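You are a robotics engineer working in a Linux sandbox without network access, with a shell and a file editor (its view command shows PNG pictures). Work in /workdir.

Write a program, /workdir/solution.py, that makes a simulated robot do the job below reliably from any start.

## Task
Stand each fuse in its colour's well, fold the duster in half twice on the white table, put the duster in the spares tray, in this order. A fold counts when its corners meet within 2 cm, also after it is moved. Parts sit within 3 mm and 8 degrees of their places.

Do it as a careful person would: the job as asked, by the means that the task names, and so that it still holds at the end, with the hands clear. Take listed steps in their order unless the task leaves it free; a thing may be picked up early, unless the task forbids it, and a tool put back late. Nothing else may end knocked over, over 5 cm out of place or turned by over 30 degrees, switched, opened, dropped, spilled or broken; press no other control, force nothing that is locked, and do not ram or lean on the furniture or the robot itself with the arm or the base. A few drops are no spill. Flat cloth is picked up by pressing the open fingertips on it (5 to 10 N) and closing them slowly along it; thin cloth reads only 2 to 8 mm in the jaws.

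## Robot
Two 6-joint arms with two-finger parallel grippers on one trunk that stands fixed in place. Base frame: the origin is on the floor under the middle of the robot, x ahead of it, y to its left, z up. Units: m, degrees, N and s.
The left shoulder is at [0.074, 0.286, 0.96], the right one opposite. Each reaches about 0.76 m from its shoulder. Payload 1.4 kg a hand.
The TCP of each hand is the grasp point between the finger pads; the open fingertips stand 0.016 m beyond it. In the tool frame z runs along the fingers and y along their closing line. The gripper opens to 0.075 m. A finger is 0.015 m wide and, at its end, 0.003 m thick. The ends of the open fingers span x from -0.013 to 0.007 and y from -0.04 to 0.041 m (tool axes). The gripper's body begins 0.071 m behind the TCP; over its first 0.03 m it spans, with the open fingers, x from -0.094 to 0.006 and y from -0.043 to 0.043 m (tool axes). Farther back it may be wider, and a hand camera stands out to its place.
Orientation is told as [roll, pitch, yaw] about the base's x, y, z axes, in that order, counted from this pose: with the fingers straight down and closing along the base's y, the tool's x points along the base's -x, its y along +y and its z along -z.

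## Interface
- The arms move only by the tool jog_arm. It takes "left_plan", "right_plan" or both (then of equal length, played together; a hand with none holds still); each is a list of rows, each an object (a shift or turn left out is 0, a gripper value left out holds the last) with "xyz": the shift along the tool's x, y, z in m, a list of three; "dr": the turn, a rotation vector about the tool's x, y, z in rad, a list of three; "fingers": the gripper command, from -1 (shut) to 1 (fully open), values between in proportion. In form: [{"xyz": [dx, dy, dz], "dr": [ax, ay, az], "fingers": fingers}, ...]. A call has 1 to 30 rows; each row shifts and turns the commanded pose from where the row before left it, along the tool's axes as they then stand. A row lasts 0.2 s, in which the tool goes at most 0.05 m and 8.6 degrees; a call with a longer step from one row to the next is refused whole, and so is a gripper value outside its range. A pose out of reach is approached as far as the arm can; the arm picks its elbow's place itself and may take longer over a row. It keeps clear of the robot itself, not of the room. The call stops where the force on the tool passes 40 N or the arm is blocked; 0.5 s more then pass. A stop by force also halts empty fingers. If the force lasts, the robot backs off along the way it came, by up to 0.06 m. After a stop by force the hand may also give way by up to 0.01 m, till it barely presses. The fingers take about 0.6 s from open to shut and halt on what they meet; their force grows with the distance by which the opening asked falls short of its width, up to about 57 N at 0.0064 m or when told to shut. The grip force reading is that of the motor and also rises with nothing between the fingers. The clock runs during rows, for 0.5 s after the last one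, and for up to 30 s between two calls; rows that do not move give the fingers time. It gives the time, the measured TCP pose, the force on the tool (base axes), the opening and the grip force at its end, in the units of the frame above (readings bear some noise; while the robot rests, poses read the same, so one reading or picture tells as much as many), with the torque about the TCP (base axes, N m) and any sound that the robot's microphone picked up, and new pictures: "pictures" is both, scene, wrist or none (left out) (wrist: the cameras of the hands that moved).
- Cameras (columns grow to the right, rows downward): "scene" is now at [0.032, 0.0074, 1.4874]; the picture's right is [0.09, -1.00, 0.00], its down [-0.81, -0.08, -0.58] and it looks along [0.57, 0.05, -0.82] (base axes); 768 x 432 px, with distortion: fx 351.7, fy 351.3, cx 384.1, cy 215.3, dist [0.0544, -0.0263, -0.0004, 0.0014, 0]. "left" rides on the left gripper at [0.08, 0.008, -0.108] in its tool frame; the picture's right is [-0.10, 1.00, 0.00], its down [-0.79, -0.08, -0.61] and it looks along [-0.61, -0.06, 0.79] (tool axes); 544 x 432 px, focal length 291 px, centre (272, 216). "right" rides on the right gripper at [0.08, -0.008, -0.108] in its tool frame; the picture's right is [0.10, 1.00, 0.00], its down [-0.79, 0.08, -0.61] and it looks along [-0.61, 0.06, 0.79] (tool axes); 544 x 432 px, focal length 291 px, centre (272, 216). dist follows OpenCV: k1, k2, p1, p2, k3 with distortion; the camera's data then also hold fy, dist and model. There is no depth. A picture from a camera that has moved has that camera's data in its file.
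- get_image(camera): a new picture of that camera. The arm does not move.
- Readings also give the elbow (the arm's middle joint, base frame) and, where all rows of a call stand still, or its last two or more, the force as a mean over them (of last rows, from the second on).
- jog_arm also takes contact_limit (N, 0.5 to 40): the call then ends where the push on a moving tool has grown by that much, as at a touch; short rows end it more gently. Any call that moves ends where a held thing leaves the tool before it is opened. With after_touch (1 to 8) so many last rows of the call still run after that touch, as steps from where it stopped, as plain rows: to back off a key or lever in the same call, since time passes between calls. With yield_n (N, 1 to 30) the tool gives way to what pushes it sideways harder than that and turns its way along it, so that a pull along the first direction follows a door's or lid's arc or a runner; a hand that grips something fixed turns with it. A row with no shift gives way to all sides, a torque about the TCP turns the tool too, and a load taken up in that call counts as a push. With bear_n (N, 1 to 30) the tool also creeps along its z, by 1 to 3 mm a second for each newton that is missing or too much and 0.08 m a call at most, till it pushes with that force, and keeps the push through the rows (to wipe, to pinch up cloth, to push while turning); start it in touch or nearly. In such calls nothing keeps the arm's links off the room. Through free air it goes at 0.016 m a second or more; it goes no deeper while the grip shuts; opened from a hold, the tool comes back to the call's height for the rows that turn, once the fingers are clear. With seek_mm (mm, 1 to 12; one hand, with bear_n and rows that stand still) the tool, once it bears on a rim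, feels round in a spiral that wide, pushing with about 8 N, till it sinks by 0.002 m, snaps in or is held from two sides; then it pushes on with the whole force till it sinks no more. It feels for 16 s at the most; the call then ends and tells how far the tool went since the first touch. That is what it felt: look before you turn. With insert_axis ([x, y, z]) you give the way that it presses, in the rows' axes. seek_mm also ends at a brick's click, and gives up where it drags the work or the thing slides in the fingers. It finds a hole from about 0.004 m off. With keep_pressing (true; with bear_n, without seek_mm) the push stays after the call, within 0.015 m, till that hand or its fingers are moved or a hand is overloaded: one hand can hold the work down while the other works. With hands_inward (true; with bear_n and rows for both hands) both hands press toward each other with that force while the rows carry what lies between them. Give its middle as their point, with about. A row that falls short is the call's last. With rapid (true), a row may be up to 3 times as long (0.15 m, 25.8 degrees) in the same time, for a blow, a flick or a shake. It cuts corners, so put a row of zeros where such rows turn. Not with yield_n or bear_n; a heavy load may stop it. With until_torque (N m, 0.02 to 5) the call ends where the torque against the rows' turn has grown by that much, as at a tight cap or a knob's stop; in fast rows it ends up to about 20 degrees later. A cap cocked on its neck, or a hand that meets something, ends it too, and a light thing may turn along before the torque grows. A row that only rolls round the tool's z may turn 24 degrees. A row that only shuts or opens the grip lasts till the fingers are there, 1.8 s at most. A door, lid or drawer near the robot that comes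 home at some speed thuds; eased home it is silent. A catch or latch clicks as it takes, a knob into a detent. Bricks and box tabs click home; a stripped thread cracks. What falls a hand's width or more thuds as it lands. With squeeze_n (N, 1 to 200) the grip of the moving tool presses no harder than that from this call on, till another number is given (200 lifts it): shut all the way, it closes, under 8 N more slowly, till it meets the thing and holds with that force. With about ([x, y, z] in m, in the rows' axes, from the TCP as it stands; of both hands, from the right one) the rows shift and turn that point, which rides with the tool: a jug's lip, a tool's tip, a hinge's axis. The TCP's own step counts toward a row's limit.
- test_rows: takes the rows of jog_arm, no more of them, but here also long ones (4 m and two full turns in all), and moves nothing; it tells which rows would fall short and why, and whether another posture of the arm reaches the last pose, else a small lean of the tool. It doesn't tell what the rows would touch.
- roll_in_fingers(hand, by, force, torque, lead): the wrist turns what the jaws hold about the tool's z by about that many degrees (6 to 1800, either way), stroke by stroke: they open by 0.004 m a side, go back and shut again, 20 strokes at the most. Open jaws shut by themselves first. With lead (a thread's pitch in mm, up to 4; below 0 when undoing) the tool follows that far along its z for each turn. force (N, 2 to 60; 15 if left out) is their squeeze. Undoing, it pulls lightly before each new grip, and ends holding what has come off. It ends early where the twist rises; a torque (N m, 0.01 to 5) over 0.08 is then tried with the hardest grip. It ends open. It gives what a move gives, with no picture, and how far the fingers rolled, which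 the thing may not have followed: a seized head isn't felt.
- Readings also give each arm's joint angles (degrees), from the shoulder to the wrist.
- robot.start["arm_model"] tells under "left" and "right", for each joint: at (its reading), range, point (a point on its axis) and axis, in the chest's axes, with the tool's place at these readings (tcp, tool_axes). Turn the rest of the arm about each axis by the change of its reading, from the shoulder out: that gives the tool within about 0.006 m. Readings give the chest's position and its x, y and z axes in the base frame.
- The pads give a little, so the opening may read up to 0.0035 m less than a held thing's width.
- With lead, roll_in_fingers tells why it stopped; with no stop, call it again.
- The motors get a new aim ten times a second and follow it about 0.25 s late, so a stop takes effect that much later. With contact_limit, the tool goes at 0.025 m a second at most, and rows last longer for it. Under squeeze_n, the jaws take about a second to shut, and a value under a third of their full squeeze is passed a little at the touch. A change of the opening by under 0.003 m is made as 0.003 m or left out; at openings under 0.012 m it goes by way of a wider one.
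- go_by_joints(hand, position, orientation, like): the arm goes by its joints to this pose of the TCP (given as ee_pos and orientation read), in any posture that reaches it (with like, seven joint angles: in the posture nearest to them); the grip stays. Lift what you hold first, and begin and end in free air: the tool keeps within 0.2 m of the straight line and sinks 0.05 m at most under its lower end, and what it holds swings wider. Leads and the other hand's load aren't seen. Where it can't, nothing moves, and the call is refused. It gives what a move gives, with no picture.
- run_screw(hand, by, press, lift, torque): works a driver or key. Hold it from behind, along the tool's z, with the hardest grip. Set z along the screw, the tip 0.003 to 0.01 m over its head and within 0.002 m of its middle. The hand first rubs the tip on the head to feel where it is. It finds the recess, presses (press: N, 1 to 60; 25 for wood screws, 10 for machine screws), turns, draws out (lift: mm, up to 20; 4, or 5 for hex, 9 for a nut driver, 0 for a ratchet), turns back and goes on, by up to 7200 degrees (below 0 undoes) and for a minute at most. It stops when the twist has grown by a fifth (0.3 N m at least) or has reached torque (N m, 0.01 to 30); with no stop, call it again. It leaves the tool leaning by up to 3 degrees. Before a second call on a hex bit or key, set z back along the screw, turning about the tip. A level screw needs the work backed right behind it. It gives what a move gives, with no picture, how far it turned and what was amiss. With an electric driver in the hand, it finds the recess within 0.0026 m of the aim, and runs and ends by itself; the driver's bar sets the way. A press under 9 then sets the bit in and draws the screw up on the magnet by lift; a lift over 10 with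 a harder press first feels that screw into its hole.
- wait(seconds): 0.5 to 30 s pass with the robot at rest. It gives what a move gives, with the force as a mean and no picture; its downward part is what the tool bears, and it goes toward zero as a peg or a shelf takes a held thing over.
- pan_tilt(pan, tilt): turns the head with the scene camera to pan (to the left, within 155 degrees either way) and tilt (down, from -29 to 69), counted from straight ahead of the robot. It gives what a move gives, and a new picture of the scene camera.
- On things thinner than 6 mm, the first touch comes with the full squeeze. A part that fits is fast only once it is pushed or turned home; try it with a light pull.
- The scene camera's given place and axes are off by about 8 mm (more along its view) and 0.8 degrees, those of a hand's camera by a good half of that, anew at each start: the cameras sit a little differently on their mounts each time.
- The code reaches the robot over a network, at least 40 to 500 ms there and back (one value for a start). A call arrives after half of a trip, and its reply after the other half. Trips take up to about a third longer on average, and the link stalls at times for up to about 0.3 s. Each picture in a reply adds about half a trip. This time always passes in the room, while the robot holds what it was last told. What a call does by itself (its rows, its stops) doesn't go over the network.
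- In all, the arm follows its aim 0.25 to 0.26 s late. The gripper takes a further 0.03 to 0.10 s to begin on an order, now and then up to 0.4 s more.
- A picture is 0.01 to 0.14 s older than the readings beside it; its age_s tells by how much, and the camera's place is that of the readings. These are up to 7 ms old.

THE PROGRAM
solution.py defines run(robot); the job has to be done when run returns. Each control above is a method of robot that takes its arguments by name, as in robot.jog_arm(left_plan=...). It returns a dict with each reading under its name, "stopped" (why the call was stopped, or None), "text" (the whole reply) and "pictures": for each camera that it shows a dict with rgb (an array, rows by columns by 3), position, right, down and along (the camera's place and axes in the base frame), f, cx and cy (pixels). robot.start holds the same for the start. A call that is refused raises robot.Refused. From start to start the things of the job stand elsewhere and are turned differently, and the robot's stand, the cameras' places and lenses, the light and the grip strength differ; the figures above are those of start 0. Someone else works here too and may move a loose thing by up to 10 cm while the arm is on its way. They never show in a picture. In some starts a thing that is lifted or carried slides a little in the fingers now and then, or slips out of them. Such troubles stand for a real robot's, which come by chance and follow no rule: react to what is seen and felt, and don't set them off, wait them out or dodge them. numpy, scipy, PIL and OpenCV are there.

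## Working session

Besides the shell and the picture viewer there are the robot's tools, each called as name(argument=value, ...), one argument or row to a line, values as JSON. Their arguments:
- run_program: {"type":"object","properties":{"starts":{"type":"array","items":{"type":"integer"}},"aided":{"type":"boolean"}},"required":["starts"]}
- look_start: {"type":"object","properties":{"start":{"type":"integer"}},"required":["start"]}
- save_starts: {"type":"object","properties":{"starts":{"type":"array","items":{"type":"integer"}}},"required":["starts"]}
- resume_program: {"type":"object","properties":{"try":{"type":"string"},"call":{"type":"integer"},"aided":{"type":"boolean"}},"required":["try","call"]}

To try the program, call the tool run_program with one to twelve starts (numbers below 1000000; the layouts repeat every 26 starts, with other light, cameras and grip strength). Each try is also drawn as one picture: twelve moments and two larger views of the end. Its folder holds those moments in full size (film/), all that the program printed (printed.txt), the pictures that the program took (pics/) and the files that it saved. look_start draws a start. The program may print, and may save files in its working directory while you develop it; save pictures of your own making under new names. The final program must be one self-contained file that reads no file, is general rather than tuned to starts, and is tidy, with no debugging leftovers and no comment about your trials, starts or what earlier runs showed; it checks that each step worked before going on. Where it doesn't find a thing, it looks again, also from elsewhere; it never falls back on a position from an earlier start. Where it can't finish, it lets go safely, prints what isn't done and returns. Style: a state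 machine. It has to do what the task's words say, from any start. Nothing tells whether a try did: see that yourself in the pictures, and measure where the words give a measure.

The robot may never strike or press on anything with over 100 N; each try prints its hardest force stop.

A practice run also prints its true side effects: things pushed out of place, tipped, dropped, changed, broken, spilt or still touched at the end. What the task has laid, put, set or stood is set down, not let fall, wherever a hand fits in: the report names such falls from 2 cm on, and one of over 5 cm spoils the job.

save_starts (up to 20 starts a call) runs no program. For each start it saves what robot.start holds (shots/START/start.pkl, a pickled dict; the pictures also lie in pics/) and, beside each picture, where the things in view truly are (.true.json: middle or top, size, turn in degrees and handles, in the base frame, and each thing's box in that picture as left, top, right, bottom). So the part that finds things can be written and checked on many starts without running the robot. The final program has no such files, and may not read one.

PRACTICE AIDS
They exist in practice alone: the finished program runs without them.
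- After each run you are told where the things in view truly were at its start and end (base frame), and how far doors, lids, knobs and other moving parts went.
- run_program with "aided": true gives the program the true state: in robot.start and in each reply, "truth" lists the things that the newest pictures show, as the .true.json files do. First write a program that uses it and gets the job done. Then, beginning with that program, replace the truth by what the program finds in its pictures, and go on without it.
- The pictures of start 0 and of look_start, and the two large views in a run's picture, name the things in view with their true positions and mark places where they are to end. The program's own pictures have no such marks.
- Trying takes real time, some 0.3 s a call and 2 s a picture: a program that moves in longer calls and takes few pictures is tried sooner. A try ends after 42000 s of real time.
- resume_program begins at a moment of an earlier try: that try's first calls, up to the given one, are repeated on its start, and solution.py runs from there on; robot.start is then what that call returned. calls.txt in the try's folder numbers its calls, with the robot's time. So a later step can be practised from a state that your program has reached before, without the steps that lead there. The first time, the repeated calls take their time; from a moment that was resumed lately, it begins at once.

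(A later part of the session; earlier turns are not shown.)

View /tmp/a.png

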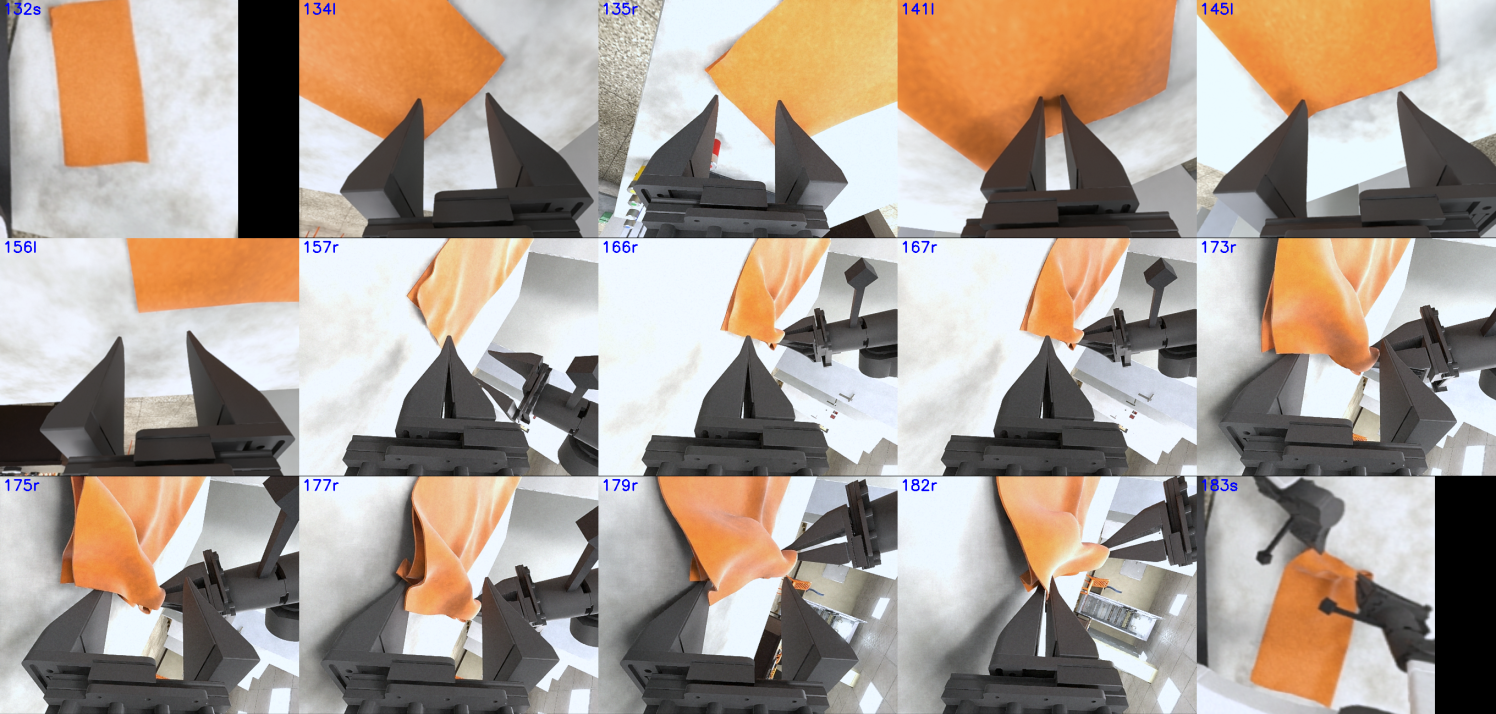

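```bash
cd /workdir && cp -r src /tmp/src_137 && ls /tmp/src_* -d && wc -l src/*.py && cat src/f_cloth_job.py
```

```text
/tmp/src_036
/tmp/src_037
/tmp/src_038
/tmp/src_050
/tmp/src_051
/tmp/src_052
/tmp/src_053
/tmp/src_062
/tmp/src_063
/tmp/src_065
/tmp/src_067
/tmp/src_069
/tmp/src_070
/tmp/src_074
/tmp/src_077
/tmp/src_081
/tmp/src_083
/tmp/src_099
/tmp/src_116
/tmp/src_120
/tmp/src_128
/tmp/src_129
/tmp/src_131
/tmp/src_132
/tmp/src_137
   272 src/a_geom.py
   342 src/b_vision.py
   283 src/c_rig.py
   167 src/d_cloth_vision.py
   407 src/e_job.py
   562 src/f_cloth_job.py
     5 src/z_main.py
  2038 total
    # ------------------------------------------------------------------------ handling cloth

    def holds_cloth(self, hands=HANDS):
        return all(0.0006 < self.rig.opening(hand) < 0.016 for hand in hands)

    def close_look(self, hand, guess, height=0.0, play=0):
        """A corner of the duster as a hand's own camera places it, or None."""
        guess = Corner(at_level(guess.tip, self.felt[hand] + height), guess.bearing)
        corner = Outline(self.rig.look(hand), guess.tip, 0.12, 0.001).square_corner(guess, play)
        note('  corner', hand, corner and (np.round(1e3 * corner.tip, 1), np.round(1e3 * (corner.tip - guess.tip)), corner.bearing - guess.bearing, corner.plainness))
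        return corner

    def hover(self, pinches, height, back=0.0):
        """Take hands over the places of their pinches; a leaning hand may stand back from there."""
        spots = {hand: pinch.spot(Pinch.OPENING, height) for hand, pinch in pinches.items()}
        self.rig.travel({hand: within_reach(hand, *tips_at(point - back * flat(axes[:, 2]), axes))
                         for hand, (point, axes) in spots.items()},
                        self.level(height + 0.04), opening=Pinch.OPENING)

    def approach(self, corners, plan, height=0.0, back=0.0):
        """See corners from close by, or else from farther off; gives the pinches planned for them."""
        for farther in (0, 0.03):
            self.hover({hand: plan(hand, corner) for hand, corner in corners.items()},
                       0.06 + farther, back + 2 * farther)
            seen = {hand: self.close_look(hand, corner, height, 18) for hand, corner in corners.items()}
            if all(seen.values()):
                return {hand: plan(hand, seen[hand]) for hand in seen}
        return None

    def pinch_up(self, pinches):
        """Press the open fingertips down and close them slowly; tells whether they hold cloth."""
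        rig = self.rig
        rises = rig.press({hand: pinch.spot(Pinch.OPENING) for hand, pinch in pinches.items()},
                          Pinch.FORCE)
        if rises is None:
            return False
        for hand, pinch in pinches.items():
            pinch.pin = pinch.pin + rises[hand] * UP
            self.felt[hand] = pinch.pin[2] - pinch.thickness
        widths = np.linspace(Pinch.OPENING, 0.015, 8)[1:]
        rig.move({hand: [pressing(hand, *pinch.spot(width), Pinch.FORCE) for width in [*widths, 0.004]]
                  for hand, pinch in pinches.items()}, opening=[*widths, 0], onward=True)
        for hand in pinches:
            if rig.opening(hand) > 0.009 or rig.reply[hand + '_gripper_force'] < 30:
                rig.grip([hand], 0)
        note('   closed', {h: (round(1e3 * rig.opening(h), 1), p.lean, np.round(1e3 * (rig.fingertips(h) - p.pin)))
                           for h, p in pinches.items()})
        return self.holds_cloth(pinches)

    def pinch_corners(self, plan, back=0.0):
        """Take the chosen corners; a hand that misses tries once more while the other keeps hold."""
        self.pinches, empty = {}, HANDS
        for _ in range(2):
            pinches = self.approach({hand: self.corners[hand] for hand in empty}, plan, back=back)
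            if not pinches:
                break
            self.pinches.update(pinches)
            if self.pinch_up(pinches):
                return True
            empty = [hand for hand in HANDS if not self.holds_cloth([hand])]
            self.let_go(empty, min(self.rig.opening(hand) for hand in empty))
        return False

    def scoop(self, way, wide):
        """Slide the right hand's lower fingertip from the table through spots (point, axes), and
        close on the cloth that has come to lie on it; gives how thick that reads."""
        rig = self.rig
        rig.travel({'right': tips_at(*jaws(*way[0], wide, 0.04))}, self.level(0.07), opening=wide)
        rises = rig.press({'right': jaws(*way[0], wide, 0)}, 1)
        if rises is None:
            return 0.0
        for spot in way[1:]:
            force = -0.5 if spot[0][2] > way[0][0][2] else 1
            rig.move({'right': [pressing('right', *jaws(*spot, wide, rises['right']), force)]},
                     step=0.006, onward=True)
            note('   slid', np.round(1e3 * (rig.fingertips('right') - jaws(*spot, wide, rises['right'])[0])), far_tip(self, jaws))
        widths = np.linspace(wide, 0.012, 5)[1:]
        rig.move({'right': [tips_at(*jaws(*way[-1], width, rises['right'] + 0.003)) for width in widths]},
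                 opening=widths - [0.002, 0.003, 0.006, 0.012], onward=True)
        rig.grip(['right'], 0)
        note('   closed', {'right': (round(1e3 * rig.opening('right'), 1), 0)}, peek(self, ['right', 'scene'][:3 - self.folds]), in_tool(self))
        return rig.opening('right') if self.holds_cloth(['right']) else 0.0

    def smooth(self, pin, yaw, layers):
        """Pin the cloth down with one fingertip of the left hand, and open the other leftward over it."""
        def spot(width, rise):
            return jaws(pinch.pin, pinch.spot(width)[1], width, rise)

        rig, widths = self.rig, np.linspace(0.014, FULL_OPENING, 9)
        pinch = Pinch('left', at_level(pin, self.felt['left']), yaw, -1, layers)
        pinch.lean += 4
        rig.travel({'left': tips_at(*spot(widths[0], 0.03))}, self.level(0.07), opening=widths[0])
        rises = rig.press({'left': spot(widths[0], 0)}, 5)
        note('   pinned', pinch.lean, peek(self, ['left']))
        if rises is not None:
            rig.move({'left': [pressing('left', *spot(width, rises['left']), 5) for width in widths]},
                     opening=widths, onward=True)
        self.let_go(['left'], FULL_OPENING)
        note('   stroked', peek(self, ['left']))

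    def from_the_right(self, points, slope):
        """Upright-closing axes that point as far to the left as lets the right hand reach points."""
        for by in range(60, 0, -5):
            axes = sidelong(self.tray.yaw + by, slope, -90)
            if all(reachable('right', *tips_at(point, axes), elbow=30) for point in points):
                break
        note('   by', by)
        return axes

    def lead(self, spots, **options):
        """Lead each hand's fingertips through its spots (point, axes), as near as they reach."""
        return self.rig.move({hand: [within_reach(hand, *tips_at(*spot)) for spot in way]
                              for hand, way in spots.items()}, **options)

    def sweep(self, path, step, yaws=None, **options):
        """Lead both hands abreast over the bench: path gives depth, half their span and height."""
        yaws = yaws or self.yaws
        self.lead({hand: [(self.bench.point(depth, side * half, height), tool(yaws[hand]))
                          for depth, half, height in path] for hand, side in SIDE.items()},
                  step=step, **options)

    def set_down(self, spots):
        """Lead the held cloth through its spots, and to the last of them with care."""
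        self.lead({hand: way[:-1] for hand, way in spots.items()}, step=0.012, onward=True)
        self.rig.arrive({hand: within_reach(hand, *tips_at(*way[-1])) for hand, way in spots.items()},
                        passes=2)
        note('   aimed', {h: np.round(1e3 * self.rig.fingertips(h), 1) for h in spots}, peek(self, spots if self.folds else []))

    def let_go(self, hands=HANDS, opening=0.06):
        """Open the fingers and lift them off the cloth."""
        rig = self.rig
        rig.grip(hands, opening)
        self.lead({hand: [(rig.fingertips(hand) + rise * UP, rig.pose(hand)[1]) for rise in (0.002, 0.06)]
                   for hand in hands}, step=0.012, onward=True)

    def slip_out(self, hand, bearing, opening, swing=0 * UP, climb=0.15):
        """Open a hand a little, and draw its lower finger out from under the cloth."""
        rig = self.rig
        tips, axes = rig.fingertips(hand), rig.pose(hand)[1]
        rig.grip([hand], opening)
        self.lead({hand: [(tips + by * toward(bearing) + rise * UP, turn(by / 0.055 * swing) @ axes)
                          for by, rise in ((0.025, 0.015 * climb), (0.042, 0.045 * climb), (0.055, 0.06))]},
                  step=0.008, onward=True)
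        note('   released', peek(self, [hand]))

    def drop_step(self):
        """Lower whatever cloth is held onto the table and let go, to begin anew from how it lies."""
        rig = self.rig
        low = {hand: [(at_level(rig.fingertips(hand), self.level(0.03)), rig.pose(hand)[1])]
               for hand in HANDS if self.holds_cloth([hand])}
        if low:
            self.lead(low, step=0.02)
        self.let_go()
        return self.survey_duster

    # ---------------------------------------------------------------- spreading the duster

    def choose_places(self):
        """Choose the bench (the middle of the near edge of the spread duster), and the place for
        the second fold (the near right corner of the strip): both near, but well on the table."""
        def on_table(*points):
            return all(tray.over_table(point, 0.02) for point in points)

        tray = self.tray
        benches = [Frame([x, y, tray.table], yaw) for x, y, yaw in itertools.product(
            np.arange(0.3, 0.45, 0.005), np.arange(0.18, 0.3, 0.01), range(2, 16, 2))]
        benches = [bench for bench in benches
                   if on_table(bench.point(-0.01, -0.19), bench.point(-0.01, 0.19))
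                   and all(tray.clearance(bench.point(depth, -0.19)) > 0.05 for depth in (0, 0.18, 0.3))]
        places = [Frame([x, y, tray.table], 15) for x, y in itertools.product(
            np.arange(0.385, 0.45, 0.005), np.arange(0.08, 0.15, 0.005))]
        places = [place for place in places if tray.clearance(place.origin) > 0.2
                  and on_table(place.origin, place.point(0, DUSTER_SIDE))]
        if not (benches and places):
            raise Trouble('there is no room within reach to fold the duster')
        self.bench = min(benches, key=lambda bench: bench.origin @ [1, 0.5, 0] + 0.001 * bench.yaw)
        self.place, self.felt = places[0], dict.fromkeys(HANDS, tray.table)
        note('bench', self.bench.origin, self.bench.yaw, self.place.origin)
        return self.survey_duster

    def survey_duster(self):
        """See from the head how the duster lies, and so whether the last step has worked."""
        self.park(['left'])
        self.park()
        view = self.rig.look('scene')
        outline = Outline(view, self.bench.point(0.2, -0.1), 0.6)
        if outline.area < 0.008:
            self.turn_head(self.attempt('find the duster', 5))
            return self.survey_duster
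        self.duster, depth, width = outline.box(self.place.yaw)
        note('survey', self.duster.origin, self.duster.yaw, 'size', depth, width, outline.area / (depth * width))
        self.corners = {hand: outline.farthest(self.duster.yaw + 135 * SIDE[hand]) for hand in HANDS}
        oblong = abs(outline.area / (depth * width) - 1) < 0.08
        long = abs(gap(*[corner.tip for corner in self.corners.values()]) - DUSTER_SIDE) < 0.025
        off_half = np.abs(np.array([depth, width]) - DUSTER_SIDE / 2)
        if self.folds == 2 and oblong and off_half.max() < 0.035:
            over_tray = Outline(view, self.tray.point(TRAY_BAY, 0.2, TRAY_HEIGHT), 0.5)
            note('   in tray', [1e3 * np.array([v.min(), v.max()]) for v in self.tray.local(over_tray.rim)])
            outside = self.tray.clearance(over_tray.rim)
            if outside.mean() < 0 and outside.max() > 0.025:
                raise Trouble('the duster hangs over the rim of the tray')
            return self.finish if outside.mean() < 0 else self.place_square
        if self.folds and oblong and long and off_half[0] < 0.016:
            self.folds = 1
            return self.place_strip
        self.folds = 0
        if long and depth > 0.28:
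            return self.pinch_edge
        self.corners = outline.plainest_pair()
        return self.pinch_heap

    def pinch_heap(self):
        """Take the two corners that lie plainest, so far in that both fingertips are on the cloth."""
        def plan(hand, corner):
            ahead = heading(corner.tip - ARM_BASE[hand])
            yaw = ahead + wrapped(corner.bearing - ahead, 90)
            lengthwise = abs(wrapped(yaw - corner.bearing, 180)) > 45
            return Pinch(hand, corner.inside(0.034 if lengthwise else 0.024), yaw, 0)

        self.attempt('pick the duster up', 6)
        if not self.corners:
            raise Trouble('no two corners of the duster lie free')
        return self.lift_heap if self.pinch_corners(plan, back=0.08) else self.drop_step

    def lift_heap(self):
        """Raise the held corners, and turn them to point outward and ahead."""
        halfway = {}
        for hand, pinch in self.pinches.items():
            swing = wrapped(self.bench.yaw + 45 * SIDE[hand] - self.corners[hand].bearing)
            self.yaws[hand] = np.clip(pinch.yaw + swing, -110, 125)
            halfway[hand] = (pinch.yaw + self.yaws[hand]) / 2
        self.lead({hand: [pinch.spot(0, 0.025)] for hand, pinch in self.pinches.items()},
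                  step=0.012, onward=True)
        self.sweep([(0.16, 0.13, 0.16)], 0.03, halfway)
        return self.spread if self.holds_cloth() else self.drop_step

    def spread(self):
        """Let the duster hang and lay it down away from the robot, till its near edge lies straight."""
        tries = self.attempt('spread the duster', 18)
        self.sweep([(0.12, 0.147, 0.3), (0.06, 0.157, 0.39), (-0.06, 0.157, 0.39)], 0.03)
        self.sweep([(-0.055, 0.159, 0.35), *np.linspace((0.08, 0.159, 0.28), (0.3, 0.159, 0.08), 6),
                    (0.32, 0.159, 0.03)], 0.022)
        outline = Outline(self.rig.look('scene'), self.bench.point(0.1, 0), 0.35)
        if outline.area > 0.03 and self.holds_cloth() and tries % 3:
            _, length, crooked = outline.near_edge(self.bench.yaw)
            note('   near edge', length, crooked)
            if length < DUSTER_SIDE - 0.01 or crooked > 0.032:
                return self.spread
        self.let_go()
        return self.survey_duster

    # ---------------------------------------------------------------------- the first fold

    def pinch_edge(self):
        """Take the near corners of the spread duster."""
        def plan(hand, corner):
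            bearing = corner.bearing + EDGE_TURN[hand]
            pin = corner.inside(0.012) - (EDGE_PINCH[hand] - 0.012) * toward(bearing)
< truncated lines 293-350 >
...s(length - DUSTER_SIDE) > 0.035 or gap(edge.origin, self.bench.origin) > 0.16:
            return self.lay_half if self.tries['lay the duster out'] % 4 else self.drop_step
        if crooked > 0.014 and self.tries['lay the duster out'] % 4:
            return self.lay_half
        yaw, edge = edge.yaw, Frame(edge.origin, edge.yaw - 3.5)
        free = {hand: Corner(edge.point(0, side * DUSTER_SIDE / 2), edge.yaw + 135 * side)
                for hand, side in SIDE.items()}
        drawn, seen = edge.local(self.rig.fingertips('left'))[0], {}
        self.lead(self.arc(free, yaw, (88, 0.031), (107, 0.02), (124, 0.014)), step=0.016)
        for stage in (150, 0.018), (159, 0.015), (146, 0.036), (160, 0.005):
            self.lead(self.arc(free, yaw, stage), step=0.014)
            seen = {hand: self.close_look(hand, free[hand]) or seen.get(hand) for hand in HANDS}
            shift = sum(flat(seen[hand].tip - free[hand].tip) for hand in HANDS if seen[hand])
            free = {hand: seen[hand] or Corner(free[hand].tip + shift, free[hand].bearing) for hand in HANDS}
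            if all(seen.values()):
                break
        self.set_down(self.arc(free, yaw, (167, 0.006), (172, 0.005)))
        self.duster, self.corners = Frame(free['right'].tip, yaw), free
        note('   Lc', round(1e3 * (drawn - edge.local(free['left'].tip)[0])))
        return self.check_crease

    def check_crease(self):
        """See, before letting go, whether the left end is doubled evenly; if not, fold again.

        Where its upper layer was drawn too far, the left hand then keeps nearer to the crease."""
        rig, yaw = self.rig, self.duster.yaw
        end = Frame(at_level(rig.fingertips('left'), self.felt['left'] + LAYER), yaw)
        outer, inner = end.point(0.09, -0.03), at_level(end.point(0.09, -0.085), self.level(LAYER))
        crease = Outline(rig.look('left'), outer, 0.16, 0.001).border(outer, yaw)
        at_end = 0 if crease is None else Frame(self.corners['left'].tip, yaw).local(crease)[0]
        width = Outline(rig.look('scene'), inner, 0.2).across(inner, yaw) or 0.19
        note('   crease left', at_end)
        note('   crease scene', width)
        too_far = width < max(0.18, at_end + 0.0065)
        if (too_far or width > 0.196) and len(self.refolds) < REFOLDS:
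            self.refolds.append(0.006 if too_far else 0)
            return self.lay_half
        self.let_go(opening=FULL_OPENING)
        self.folds = 1
        return self.survey_duster

    # --------------------------------------------------------------------- the second fold

    def place_strip(self):
        """Smooth the strip's left end toward the corners. Then slide it, under a fingertip at each
        end, to where both hands reach its right end."""
        def plan(hand, corner):
            return Pinch(hand, corner.inside(0.05), corner.bearing - 90 * SIDE[hand], 0, 2)

        rig = self.rig
        self.attempt('make the second fold', 6)
        pinches = self.approach(self.corners, plan, LAYER)
        if not pinches:
            return self.survey_duster
        end = Frame(pinches['left'].pin, pinches['left'].yaw - 45)
        self.smooth(end.point(0.07, -0.01), end.yaw + 70, 2)
        span, starts, ends, axes = gap(pinches['left'].pin, pinches['right'].pin), {}, {}, {}
        for hand, pinch in pinches.items():
            starts[hand] = pinch.pin + 0.03 * toward(pinch.yaw - 45 * SIDE[hand])
            ends[hand] = at_level(self.place.point(0.065, 0.036 + span * (hand == 'left')), pinch.pin[2])
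            yaw = heading(starts[hand] + ends[hand] - 2 * ARM_BASE[hand])
            lean = max(Pinch(hand, point, yaw, 0).lean for point in (starts[hand], ends[hand]))
            axes[hand] = tool(yaw, lean + 6 * (hand == 'right'))
        rig.travel({hand: tips_at(starts[hand] + 0.04 * UP, axes[hand]) for hand in HANDS},
                   self.level(0.04), opening=0)
        rises = rig.press({hand: (starts[hand], axes[hand]) for hand in HANDS}, 4)
        if rises is None:
            return self.drop_step
        rig.move({hand: [pressing(hand, ends[hand] + rises[hand] * UP, axes[hand], 4)] for hand in HANDS},
                 step=0.008, onward=True)
        self.let_go(opening=0)
        return self.raise_end

    def raise_end(self):
        """Pinch the strip's right end at its crease in the left hand, and raise it a little."""
        def plan(hand, corner):
            pin = Frame(corner.tip, corner.bearing + 45).point(*CREASE_PINCH)
            pinch = Pinch(hand, at_level(pin, self.felt[hand]), corner.bearing + 45, -1, 2)
            pinch.lean += 6
            return pinch

        place, yaw = self.place, self.place.yaw
        self.lead({'left': [(place.point(0.1, 0.3, 0.1), tool(yaw)),
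                            (place.point(0.19, 0.25, 0.08), tool(yaw))],
                   'right': [(place.point(0.02, 0, 0.11), sidelong(yaw + 40, 60, -70)),
                             (place.point(-0.005, -0.025, 0.07), sidelong(yaw + 55, 35, -90))]})
        self.pinches = self.approach({'left': Corner(place.point(0.18, 0), yaw - 45)}, plan, 3 * LAYER)
        corner = self.close_look('right', Corner(place.origin, yaw - 135), 2 * LAYER)
        if not (corner and self.pinches and self.pinch_up(self.pinches)):
            return self.drop_step
        self.duster = Frame(at_level(corner.tip, self.felt['right']), yaw)
        pinch = self.pinches['left']
        self.lead({'left': [(Frame(pinch.pin, yaw).point(-0.001 * share, 0, 0.032 * share),
                             stance(yaw, pinch.lean, 34 * share)) for share in (0.4, 1)]},
                  step=0.012, onward=True)
        return self.take_corners

    def take_corners(self):
        """Run a finger of the right hand under the raised end to its two corners, and take them."""
        end = self.duster
        corner = self.close_look('right', Corner(end.point(0.015, 0.003), end.yaw - 135), 2 * LAYER, 12)
        drawn = np.clip(end.local(corner.tip)[0], 0.008, 0.045) if corner else 0.024
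        note('   end', end.point(drawn, -0.008), far_tip(self, None, None), drawn)
        entry = end.local(self.rig.fingertips('left'))[0] - 0.063
        way = ((entry, -0.02, 0, 55), (entry, 0.046, 0, 55), (entry - 0.005, 0.046, 0.024, 55),
               (drawn + 0.012, 0.041, 0.004, 55), (drawn + 0.02, 0.022, 0.004, 19))
        held = self.scoop([(end.point(*spot), sidelong(end.yaw + by, 28, -90)) for *spot, by in way], 0.064)
        return self.fold_over if held > TWO_LAYERS else self.drop_step

    def fold_over(self):
        """Lift the right end, which draws the strip along, and turn it over onto the left end."""
        def spots(origins, *stages):
            """Each stage: how far left and up, and the right hand's bearing, slope and roll."""
            return {hand: [(Frame(origins[hand], yaw).point(0, left, height),
                            stance(yaw - 26, 0, 50) if hand == 'left' else sidelong(yaw + by, slope, roll))
                           for left, height, by, slope, roll in stages] for hand in HANDS}

        def landings():
            return {hand: Frame(at_level(end.origin, self.felt[hand]), yaw).point(*LANDING[hand])
                    for hand in HANDS}

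        rig, yaw = self.rig, self.place.yaw
        grips = {hand: at_level(rig.fingertips(hand), self.felt[hand]) for hand in HANDS}
        self.lead(spots(grips, (-0.02, 0.05, 19, 32, -75), (-0.16, 0.085, 12, 35, -45),
                        (-0.215, 0.13, 5, 35, -20), (-0.25, 0.15, 0, 35, -10)), step=0.014, onward=True)
        outline = Outline(rig.look('scene'), self.place.point(0.1, 0, 0.003), 0.25)
        if outline.area < 0.012 or not self.holds_cloth():
            return self.drop_step
        end = outline.left_end(yaw)
        note('   stack', end.origin, end.yaw, end.local(rig.fingertips('right')), in_tool(self))
        yaw, ahead = end.yaw, end.local(rig.fingertips('right'))[0] - LANDING['right'][0]
        end = Frame(end.point(np.clip(ahead, -0.014, -0.002), 0), yaw)
        self.lead(spots(landings(), (-0.125, 0.096, -6, 38, 30), (-0.073, 0.058, -12, 38, 60)),
                  step=0.014, onward=True)
        end = self.left_end_from_close(end)
        goals = landings()
        self.lead(spots(goals, (-0.042, 0.032, -14, 38, 60), (-0.014, 0.01, -17, 38, 85)),
                  step=0.012, onward=True)
        point = at_level(end.point(0.14, -0.025), self.felt['left'] + 2 * LAYER)
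        edge = Outline(rig.look('left'), point, 0.055, 0.001).border(point, yaw + 90)
        note('   edge', None if edge is None else end.local(edge))
        if edge is not None:
            goals['left'] += np.clip(end.local(edge)[1], -0.012, 0.018) * toward(yaw + 90)
        # A taut edge draws the hands together: the right one then has it far from its corners.
        drawn = sum(side * (goals[hand] - rig.fingertips(hand)) for hand, side in SIDE.items()) @ toward(yaw)
        goals['right'] += 1.1 * np.clip(drawn, 0, 0.012) * toward(yaw)
        self.set_down(spots(goals, (-0.006, 0.005, -17, 38, 85), (0, 0, -17, 38, 85)))
        note('   landed', in_tool(self))
        self.slip_out('left', yaw + 90, 0.026)
        aside = rig.fingertips('left') + 0.1 * toward(yaw + 80) + 0.02 * UP
        self.lead({'left': [(aside, stance(yaw - 10, 15, 45))]})
        note('   alone', in_tool(self))
        self.slip_out('right', yaw + 110, 0.016, np.radians(20) * UP)
        corner = Frame(goals['left'], yaw).point(*-np.add(LANDING['left'], (0, DUSTER_SIDE / 2, 0)))
        self.folds, self.duster = 2, Frame(corner, yaw)
        return self.smooth_corner

    def left_end_from_close(self, end):
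        """The strip's near left corner, bettered by what the right hand's camera sees of its edges."""
        point = at_level(end.point(0.04, -0.04), self.felt['right'] + 2 * LAYER)
        outline = Outline(self.rig.look('right'), point, 0.12, 0.001)
        near = outline.border(point, end.yaw + 180)
        note('   near', None if near is None else end.local(near), peek(self, ['scene']))
        if near is not None:
            end = Frame(end.point(np.clip(end.local(near)[0], -0.015, 0.015), 0), end.yaw)
        left = outline.border(end.point(0.045, -0.025), end.yaw + 90)
        note('   left', None if left is None else end.local(left))
        if left is not None:
            end = Frame(end.point(0, 0.6 * np.clip(end.local(left)[1] - 0.004, -0.012, 0.01)), end.yaw)
        return end

    def smooth_corner(self):
        """Smooth the corner that the left hand has curled."""
        self.park(['right'])
        self.smooth(self.duster.point(*SMOOTHING_PIN), self.duster.yaw - 15, 4)
        return self.survey_duster

    # ----------------------------------------------------------------------- into the tray

    def place_square(self):
        """Slide the folded duster into line with the bay, under the left fingertips, which stay on it."""
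        rig, tray = self.rig, self.tray
        self.attempt('put the duster in the tray', 5)
        goal = Frame(tray.point(TRAY_BAY - 0.11, TRAY_HALF_WIDTH + 0.18), tray.yaw)
        start, end = (Pinch('left', at_level(frame.point(*SQUARE_PIN), self.felt['left']),
                            frame.yaw - 30, 0, 4) for frame in (self.duster, goal))
        start.lean = end.lean = max(start.lean, end.lean) + 4
        self.hover({'left': start}, 0.03)
        rises = rig.press({'left': start.spot(Pinch.OPENING)}, 4)
        if rises is None:
            return self.drop_step
        rig.move({'left': [pressing('left', *end.spot(Pinch.OPENING, rises['left']), 4)]},
                 step=0.012, onward=True)
        self.duster = goal
        return self.take_square

    def take_square(self):
        """Take the folded duster by its right edge, which is the second crease."""
        rig, lookout = self.rig, self.duster.point(-0.005, -0.025, 0.07)
        rig.travel({'right': tips_at(lookout, self.from_the_right([lookout], 35))},
                   self.level(0.12), opening=0)
        guess = Corner(at_level(self.duster.origin, self.felt['right'] + 3 * LAYER), self.duster.yaw - 135)
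        outline = Outline(rig.look('right'), guess.tip, 0.12, 0.001)
        if outline.area < 0.004:
            return self.drop_step
        corner = outline.square_corner(guess, 6) or outline.farthest(guess.bearing)
        note('  corner', 'right', np.round(1e3 * corner.tip, 1), np.round(1e3 * (corner.tip - guess.tip)), corner.bearing - guess.bearing, corner.plainness)
        square = Frame(at_level(corner.tip, self.felt['right']), (corner.bearing + 135 + self.duster.yaw) / 2)
        again = (self.attempt('take up the folded duster', 9) - 1) % 3
        bite = SQUARE_BITE + 0.005 * again
        way = [square.point(*spot)
               for spot in ((0.165, -0.022), (0.165, bite), (0.09, bite + 0.011), (0.09, bite))]
        axes = self.from_the_right([point + rise * UP for point in way for rise in (0.02, 0.07)], 18)
        if self.scoop([(point, axes) for point in way], 0.048) < FOUR_LAYERS - 0.0003 * again:
            self.slip_out('right', heading(axes @ WRIST_IN_TOOL), 0.02)
            return self.take_square if again < 2 else self.drop_step
        self.let_go(['left'], Pinch.OPENING)
        self.park(['left'])
        return self.stow

    def stow(self):
        """Draw the duster along the table, over the tray's rim and into its bay."""
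        def point(left, height):
            along = np.interp(left, (0.15, first), (TRAY_BAY, depth))
            return at_level(tray.point(along, left), self.felt['right'] + height)

        rig, tray = self.rig, self.tray
        depth, first = tray.local(rig.fingertips('right'))
        way = [point(*stage)
               for stage in ((first - 0.02, 0.03), (0.17, 0.065), (0.1, 0.065), (0, 0.05), (-0.035, 0.04))]
        axes = self.from_the_right(way + [point(-0.08, 0.026)], 38)
        self.lead({'right': [(stage, axes) for stage in way]}, step=0.01, onward=True)
        outline = Outline(rig.look('scene'), tray.point(TRAY_BAY, 0, 0.02), 0.3)
        if not self.holds_cloth(['right']) or outline.area < 0.008:
            return self.drop_step
        tips, (depths, lefts) = tray.local(rig.fingertips('right')), tray.local(outline.rim)
        end = tray.point(tips[0] + np.clip(TRAY_BAY - (depths.min() + depths.max()) / 2, -0.03, 0.03),
                         np.clip(tips[1] + np.ptp(depths) / 2 - 0.004 - lefts.max(), -0.085, -0.035))
        note('   last', tips, tray.local(end), outline.box(tray.yaw)[0].yaw - tray.yaw)
        self.set_down({'right': [(at_level(end, self.felt['right'] + height), axes)
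                                 for height in (0.034, 0.026)]})
        back = heading(axes @ WRIST_IN_TOOL)
        self.slip_out('right', back, 0.02, np.radians(24) * toward(back - 90), 0.5)
        return self.survey_duster

    def finish(self):
        self.stowed = True
```

```bash
cd /workdir && sed -n 1,140p src/e_job.py
```

```text
# ------------------------------------------------------------------------------------- the job

# Views of the wells for calibrating: yaw, lean to the left, distance, slant.
RING_VIEWS = {'right': ((0, 0, 0.28, 17), (55, 0, 0.24, 17), (95, 0, 0.25, 17), (-55, 0, 0.24, 17),
                        (0, 16, 0.24, 17), (0, -16, 0.24, 17)),
              'left': ((-60, 0, 0.42, 24), (-110, 0, 0.34, 24), (-70, 0, 0.30, 20), (-15, 0, 0.34, 24))}
# Where to look for a fuse, from the middle well: ahead, to the left.
SEARCH_PLACES = ((-0.09, 0), (-0.09, -0.14), (0.03, -0.14), (0.02, 0), (-0.09, 0.16), (0.05, 0.22),
                 (0.16, 0), (-0.05, 0.36))
FUSE_OPENING = 0.042
REFOLDS = 3
EDGE_TURN = {'left': 16, 'right': 0}

# The first fold (m): how far inside its corner each hand pinches, and how far behind and to the
# left of the free corner it comes down, so that the held corner falls onto that.
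EDGE_PINCH = {'left': 0.045, 'right': 0.034}
EDGE_INSET, EDGE_SHIFT = {'left': 0.025, 'right': 0.007}, -0.014
# The second fold (ahead, to the left, up): where the left hand pinches, from the strip's far right
# corner, and where the fingertips come down, from its near left corner.
CREASE_PINCH = (-0.022, 0.045)
LANDING = {'left': (0.144, -0.053, 0.031), 'right': (0.036, -0.043, 0.022)}
# The folded duster: where it is held down to smooth and to slide it, from its near right corner;
# how deep it is gripped.
SMOOTHING_PIN, SQUARE_PIN, SQUARE_BITE = (0.148, 0.118), (0.075, 0.115), 0.036
# The least that layers of the duster read in the jaws.
TWO_LAYERS, FOUR_LAYERS = 0.0022, 0.0032


def fuse_hold(fuse, axes):
    """The TCP for gripping a fuse: as deep as its well lets the fingers go, or the ground."""
    hold = fuse.middle + 0.0085 * UP if fuse.lies else fuse.top - 0.017 * UP
    return hold + axes @ [0.004, 0.0, 0.001]


class Job:
    """The state machine. Each state is a method that does a step and returns the next state."""

    def __init__(self, robot):
        self.rig, self.tries = Rig(robot), collections.Counter()
        self.tray = None
        self.loose, self.seated = {}, set()     # the fuses on the table; the colours in their wells
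        self.fuse = self.held = None            # the fuse in work, and as it sits in the tool's axes
        self.grasp = None                       # the tool's axes for picking it up and for its well
        self.bench = self.place = None          # where the first and the second fold are made
        self.duster = self.corners = None       # its near right corner, and the corners to be taken
        self.pinches, self.yaws = {}, {}        # how the hands took the cloth, and how they carry it
        self.span = None                        # between the hands, with the held edge taut
        self.felt = {}                          # the table's height as each hand has felt it
        self.refolds = []                       # what each repeat of the first fold adds to the inset
        self.folds, self.stowed = 0, False

    def run(self, state):
        while state:
            try:
                state = state()
            except (Trouble, self.rig.robot.Refused) as trouble:
                print('Stopped:', trouble)
                state = None if state == self.give_up else self.give_up
        steps = {'stand the fuses in their wells': len(self.seated) == len(COLOURS),
                 'fold the duster twice': self.folds == 2, 'put the duster in the tray': self.stowed}
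        to_do = [step for step, done in steps.items() if not done]
        print('Not done: ' + '; '.join(to_do) if to_do else 'The job is done.')

    def attempt(self, what, limit):
        self.tries[what] += 1
        if self.tries[what] > limit:
            raise Trouble(f'could not {what}')
        return self.tries[what]

    def level(self, height):
        return self.tray.table + height

    def park(self, hands=HANDS):
        """Take hands out of the head's view, but not beyond the ends of the table."""
        right = self.tray.origin[1] - 0.15 if self.tray else -0.38
        places = {'left': np.array([0.27, 0.46, 0.96]), 'right': np.array([0.27, max(right, -0.48), 0.96])}
        away = {hand: (places[hand], tool(0)) for hand in hands
                if np.linalg.norm(self.rig.pose(hand)[0] - places[hand]) > 0.03}
        if away:
            self.rig.travel(away, self.level(0.14) if self.tray else 0.94)

    def turn_head(self, attempt):
        """Look another way, differently at each attempt."""
        pan, tilt = self.rig.robot.start['head pan, tilt']
        self.rig.robot.pan_tilt(pan=pan + (-20, 10, -8)[attempt % 3],
                                tilt=min(tilt + (4, -6)[attempt % 2], 68))

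    def give_up(self):
        """Set down what the hands hold, let go and draw back."""
        for hand in HANDS:
            if self.tray and 0.001 < self.rig.opening(hand) < 0.025:
                position, axes = self.rig.pose(hand)
                self.rig.move({hand: [(at_level(position, self.level(0.02)), axes)]}, contact_limit=4)
            self.rig.grip([hand], FUSE_OPENING)
        self.park()

    # -------------------------------------------------------------------------- calibration

    def find_tray(self):
        attempt = self.attempt('find the tray', 6)
        self.tray = None
        self.park()
        self.rig.grip(HANDS, FULL_OPENING)
        if attempt > 1:
            self.turn_head(attempt)
        view = self.rig.picture('scene')
        self.tray = tray_from_rings(view, find_rings(view))
        return self.calibrate if self.tray else self.find_tray

    def calibrate(self):
        rig, shots, tips, whole = self.rig, [], {}, None
        scene = rig.picture('scene')
        for hand in ('right', 'left'):
            for yaw, lean, distance, slant in RING_VIEWS[hand]:
                pose = viewpoint(hand, self.tray.origin, tool(yaw, lean, 90), distance,
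                                 self.level(0.13), slant)
                if pose:
                    rig.travel({hand: pose}, self.level(0.13))
                    view = rig.picture(hand)
                    rings = find_rings(view, self.tray)
                    shots.append((hand, view, *rig.reading(hand), rings))
                    if len(rings) == len(COLOURS):
                        whole = whole or tray_from_rings(view, rings)
            bare = self.tray.point(-0.02, 0.27 + 0.05 * (hand == 'left'), 0.14)
            rig.travel({hand: within_reach(hand, bare, tool(self.tray.yaw))}, self.level(0.13))
            view, (position, axes) = rig.picture(hand), rig.reading(hand)
            self.park([hand])
            ground = np.max([view.rgb] + [shot[1].rgb for shot in shots if shot[0] == hand], 0)
            pixels = fingertip_pixels(ground, view.project(position + OPEN_APEXES @ axes.T))
            if pixels is not None:
                tips[hand] = view, position, axes, pixels
        if whole is None or len(tips) < 2:
            return self.find_tray
        models, head_errors, tray, misfit = calibrate(
            [shot for shot in shots if shot[4]], tips, (scene, find_rings(scene, whole)), whole)
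        note('calibrated', misfit, [len(shot[4]) for shot in shots], tray.origin, tray.yaw)
        if misfit > 2.5:
            return self.find_tray
        rig.models, rig.head_errors, self.tray = models, head_errors, tray
        return self.survey_fuses
```

```bash
cd /workdir && sed -n 258,325p src/f_cloth_job.py; cat dev/build.py | head -60; cat dev/f44.py
```

```text
            pin = corner.inside(0.012) - (EDGE_PINCH[hand] - 0.012) * toward(bearing)
            return Pinch(hand, pin, bearing - 90 * SIDE[hand], SIDE[hand])

        self.attempt('make the first fold', 9)
        self.refolds = []
        return self.lift_edge if self.pinch_corners(plan) else self.drop_step

    def lift_edge(self):
        """Raise the held corners, and turn them as they are to be laid down."""
        self.yaws = {hand: self.bench.yaw + 45 * SIDE[hand] + EDGE_TURN[hand] for hand in HANDS}
        note('   pinched', peek(self, ['left']))
        self.lead({hand: [(pinch.pin + 0.025 * UP, tool(pinch.yaw, pinch.lean))]
                   for hand, pinch in self.pinches.items()}, step=0.012, onward=True)
        if not self.holds_cloth():
            return self.drop_step
        self.sweep([(0.03, 0.16, 0.15)], 0.03)
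        return self.lay_half

    def lay_half(self):
        """Let the duster hang, and lay its lower half down with the free edge toward the robot.

        Drawing the held edge taut tells how far from its corners the hands have it."""
        rig = self.rig
        self.attempt('lay the duster out', 16)
        self.sweep([(0, 0.166, 0.3), (-0.06, 0.169, 0.405)], 0.03)
        self.sweep([(-0.04, 0.169, 0.38), *np.linspace((0.05, 0.169, 0.328), (0.27, 0.169, 0.11), 6)],
                   0.022, onward=True)
        self.sweep([(0.27, 0.186, 0.11)], 0.006, onward=True)
        self.span = gap(*[rig.fingertips(hand) for hand in HANDS])
        self.sweep([(0.27, self.span / 2 - 0.005, 0.11)], 0.008, onward=True)
        note('taut', round(1e3 * self.span), [round(1e3 * rig.opening(hand), 1) for hand in HANDS])
        return self.fold_back if self.holds_cloth() else self.drop_step

    def arc(self, corners, yaw, *stages):
        """The hands' spots on their way round the first crease to the free corners.

        Each stage tells how far round (degrees), and how much slack the cloth has there. The left
        hand has gathered more cloth, and so keeps nearer to the crease."""
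        ways, inward = {}, (DUSTER_SIDE - self.span) / 2 + 0.004
        gathered = sum(self.refolds) + 0.3 * max(0, 0.35 - self.span)
        for hand, corner in corners.items():
            free = Frame(at_level(corner.tip, self.felt[hand]), yaw)
            crease, ways[hand] = Frame(free.point(DUSTER_SIDE / 2, EDGE_SHIFT - SIDE[hand] * inward), yaw), []
            for angle, slack in stages:
                radius = DUSTER_SIDE / 2 - EDGE_INSET[hand] - slack
                if hand == 'left':
                    radius -= gathered + np.interp(angle, (150, 167), (0.012, 0))
                ways[hand].append((crease.point(*radius * toward(angle)[[0, 2, 1]]),
                                   tool(yaw + 45 * SIDE[hand] + EDGE_TURN[hand])))
        return ways

    def fold_back(self):
        """Bring the held corners back onto the free ones."""
        outline = Outline(self.rig.look('scene'), self.bench.point(0.1, 0), 0.35)
        if outline.area < 0.03:
            return self.drop_step
        edge, length, crooked = outline.near_edge(self.bench.yaw)
        note('laid', edge.origin, edge.yaw, length, crooked)
        if abs(length - DUSTER_SIDE) > 0.035 or gap(edge.origin, self.bench.origin) > 0.16:
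            return self.lay_half if self.tries['lay the duster out'] % 4 else self.drop_step
        if crooked > 0.014 and self.tries['lay the duster out'] % 4:
            return self.lay_half
        yaw, edge = edge.yaw, Frame(edge.origin, edge.yaw - 3.5)
        free = {hand: Corner(edge.point(0, side * DUSTER_SIDE / 2), edge.yaw + 135 * side)
                for hand, side in SIDE.items()}
        drawn, seen = edge.local(self.rig.fingertips('left'))[0], {}
        self.lead(self.arc(free, yaw, (88, 0.031), (107, 0.02), (124, 0.014)), step=0.016)
        for stage in (150, 0.018), (159, 0.015), (146, 0.036), (160, 0.005):
"""build.py [final] | [resume=RUN:CALL] [start=state] [stop=state] [extra=file]"""
import sys,glob,re,ast,pickle
opt=dict((a.split('=',1)+[''])[:2] for a in sys.argv[1:])
parts=[open(f).read() for f in sorted(glob.glob('/workdir/src/[a-y]_*.py'))]
src=''.join(parts)
if 'final' in opt:
    src+=open('/workdir/src/z_main.py').read()
    drop=set()
    for n in ast.walk(ast.parse(src)):
        if isinstance(n,ast.Expr) and isinstance(n.value,ast.Call) and getattr(n.value.func,'id','')=='note': drop|=set(range(n.lineno,n.end_lineno+1))
    src=''.join(l for i,l in enumerate(src.splitlines(True),1) if i not in drop)
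else:
    if 'extra' in opt: src+=''.join('\n'+open('/workdir/dev/'+f+'.py').read() for f in opt['extra'].split(','))
    blobs={}
    for item in filter(None,opt.get('resume','').split(',')):
        r,c=item.split(':'); d=(glob.glob(f'/workdir/runs/{r}') or glob.glob(f'/workdir/runs/{r}*'))[0]
        rows=[l.split() for l in open(d+'/states.txt')]
        row=[x for x in rows if (x[0]==c or x[1]==c)][-1 if c.isdigit() else 0]; call=int(row[0])
        L=pickle.load(open(d+'/log.pkl','rb')); call=max([k for k in L if k<=call and 'clock' in L[k][2]] or [call]); key=L[call][2]['clock'] if call in L else float(row[3])
        blobs[key]=(call,row[2]); print('resume',d[9:],'call',call,row[1])
    src+=open('/workdir/dev/wrap.py').read()+f"\nRESUME={blobs!r}\nSTART_STATE={opt.get('start')!r}\nSTOP_STATE={opt.get('stop')!r}\nVARIANT={opt.get('v')!r}\n"
compile(src,'solution.py','exec'); open('/workdir/solution.py','w').write(src); print(len(src.splitlines()),'lines')
"""course of the first fold"""
exec(open('/workdir/dev/rep.py').read())
sp=lambda e: int(round(1e3*max(np.linalg.norm(a-b) for a in e for b in e)))
for T in tries(*sys.argv[1:]):
    out=[]
    for l in T.lines:
        m=re.match(r'#(\d+) t=\S+ (\w+)',l)
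        if m and m[2] in ('spread','unfold','pinch_heap','drop_step','finish'): out.append(m[2][:6])
        if m and m[2] in ('place_strip','take_corners'):
            E=T.corners(int(m[1])); y=heading(E[3]-E[2])-90; out.append(f"{m[2][:5]} L{mm(Frame(E[3],y).local(E[0])).tolist()} R{mm(Frame(E[2],y).local(E[1])).tolist()}".replace(', ',','))
        if m and m[2] in ('place_square','finish'): out.append(f'={sp(T.corners(int(m[1])))}')
        if l.startswith('taut'): out.append('t'+l.split()[1])
        if l.startswith('   Lc'): out.append('Lc'+l.split()[1])
        if l.startswith('   crease'): out.append(str(mm(float(l.split()[2]))))
    print(T.start,*out)
```

```bash
cd /workdir && python dev/f44.py 137; python dev/f44.py 136
```

```text
1600 pinch_ spread t350 Lc212 164 185 place L[6,5] R[1,12] take_ L[4,6] R[0,10] =19 finish =19
1601 pinch_ spread t355 Lc228 175 189 place L[-3,8] R[9,1] take_ L[-3,6] R[8,7] =14 finish =11
1602 pinch_ spread t346 Lc204 188 194 t346 Lc221 187 191 t347 Lc229 181 191 place L[4,-5] R[13,4] take_ L[1,-1] R[10,8] =15 finish =14
1603 pinch_ spread t343 Lc221 172 179 t345 Lc237 171 179 t344 Lc240 172 180 t343 Lc244 182 186 place L[-12,-4] R[3,5] take_ L[-12,-5] R[4,4] drop_s place L[-11,-6] R[-1,-1] take_ L[-11,-6] R[-2,2] =33 finish =37
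1604 pinch_ spread t355 Lc203 171 190 place L[-5,0] R[13,1] take_ L[-6,-2] R[16,8] =21 finish =14
1605 pinch_ spread t352 Lc239 174 189 place L[1,2] R[10,1] take_ L[3,1] R[5,4] =13 finish =10
1606 pinch_ spread t344 Lc226 167 190 place L[-1,3] R[8,3] take_ L[-2,1] R[5,6] =11 finish =8
1607 pinch_ spread t340 Lc205 181 185 t340 Lc222 188 189 t340 Lc222 185 188 t341 Lc225 188 189 place L[-4,3] R[4,8] take_ L[-4,0] R[3,8] =11 finish =11
1608 pinch_ spread t357 Lc228 172 189 place L[0,-1] R[12,-2] take_ L[-2,-3] R[16,3] =15 finish =10
1609 pinch_ spread t345 Lc200 156 170 t346 Lc207 160 173 t347 Lc215 166 177 t347 Lc210 170 187 place L[3,-1] R[-1,9] take_ L[1,-1] R[4,8] =13 finish =11
1610 pinch_ spread t345 Lc207 174 188 place L[1,-1] R[11,1] take_ L[-2,-2] R[8,4] =16 finish =13
1611 pinch_ spread t335 Lc191 174 189 place L[1,1] R[3,7] take_ L[-1,1] R[4,7] =11 finish =12
1458 pinch_ spread t342 Lc197 177 188 place L[-5,-1] R[2,10]
1586 pinch_ spread t347 Lc219 176 189 place L[18,-6] R[5,7]
1592 pinch_ spread t367 Lc242 147 188 place L[-2,0] R[12,-1]
1596 pinch_ spread t345 Lc205 122 184 place L[17,-8] R[1,11]
1597 pinch_ spread drop_s drop_s drop_s drop_s drop_s drop_s drop_s drop_s drop_s
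1598 pinch_ spread t349 Lc212 193 188 t349 Lc225 194 187 t350 Lc225 187 188 t350 Lc220 186 188 place L[14,-9] R[20,1]
1599 pinch_ spread t348 Lc201 171 172 t348 Lc210 178 183 place L[4,-7] R[4,8]
1612 pinch_ spread t342 Lc194 175 186 place L[5,4] R[0,16]
1613 pinch_ spread t356 Lc253 177 190 place L[-1,7] R[6,2]
1618 pinch_ spread spread t362 t361 t361 t361 Lc231 181 188 place L[-1,-2] R[12,0]
1622 pinch_ spread t346 Lc201 176 186 place L[2,2] R[5,7]
1623 pinch_ spread t347 t348 t349 t349 Lc227 182 192 place L[4,4] R[5,7]
```

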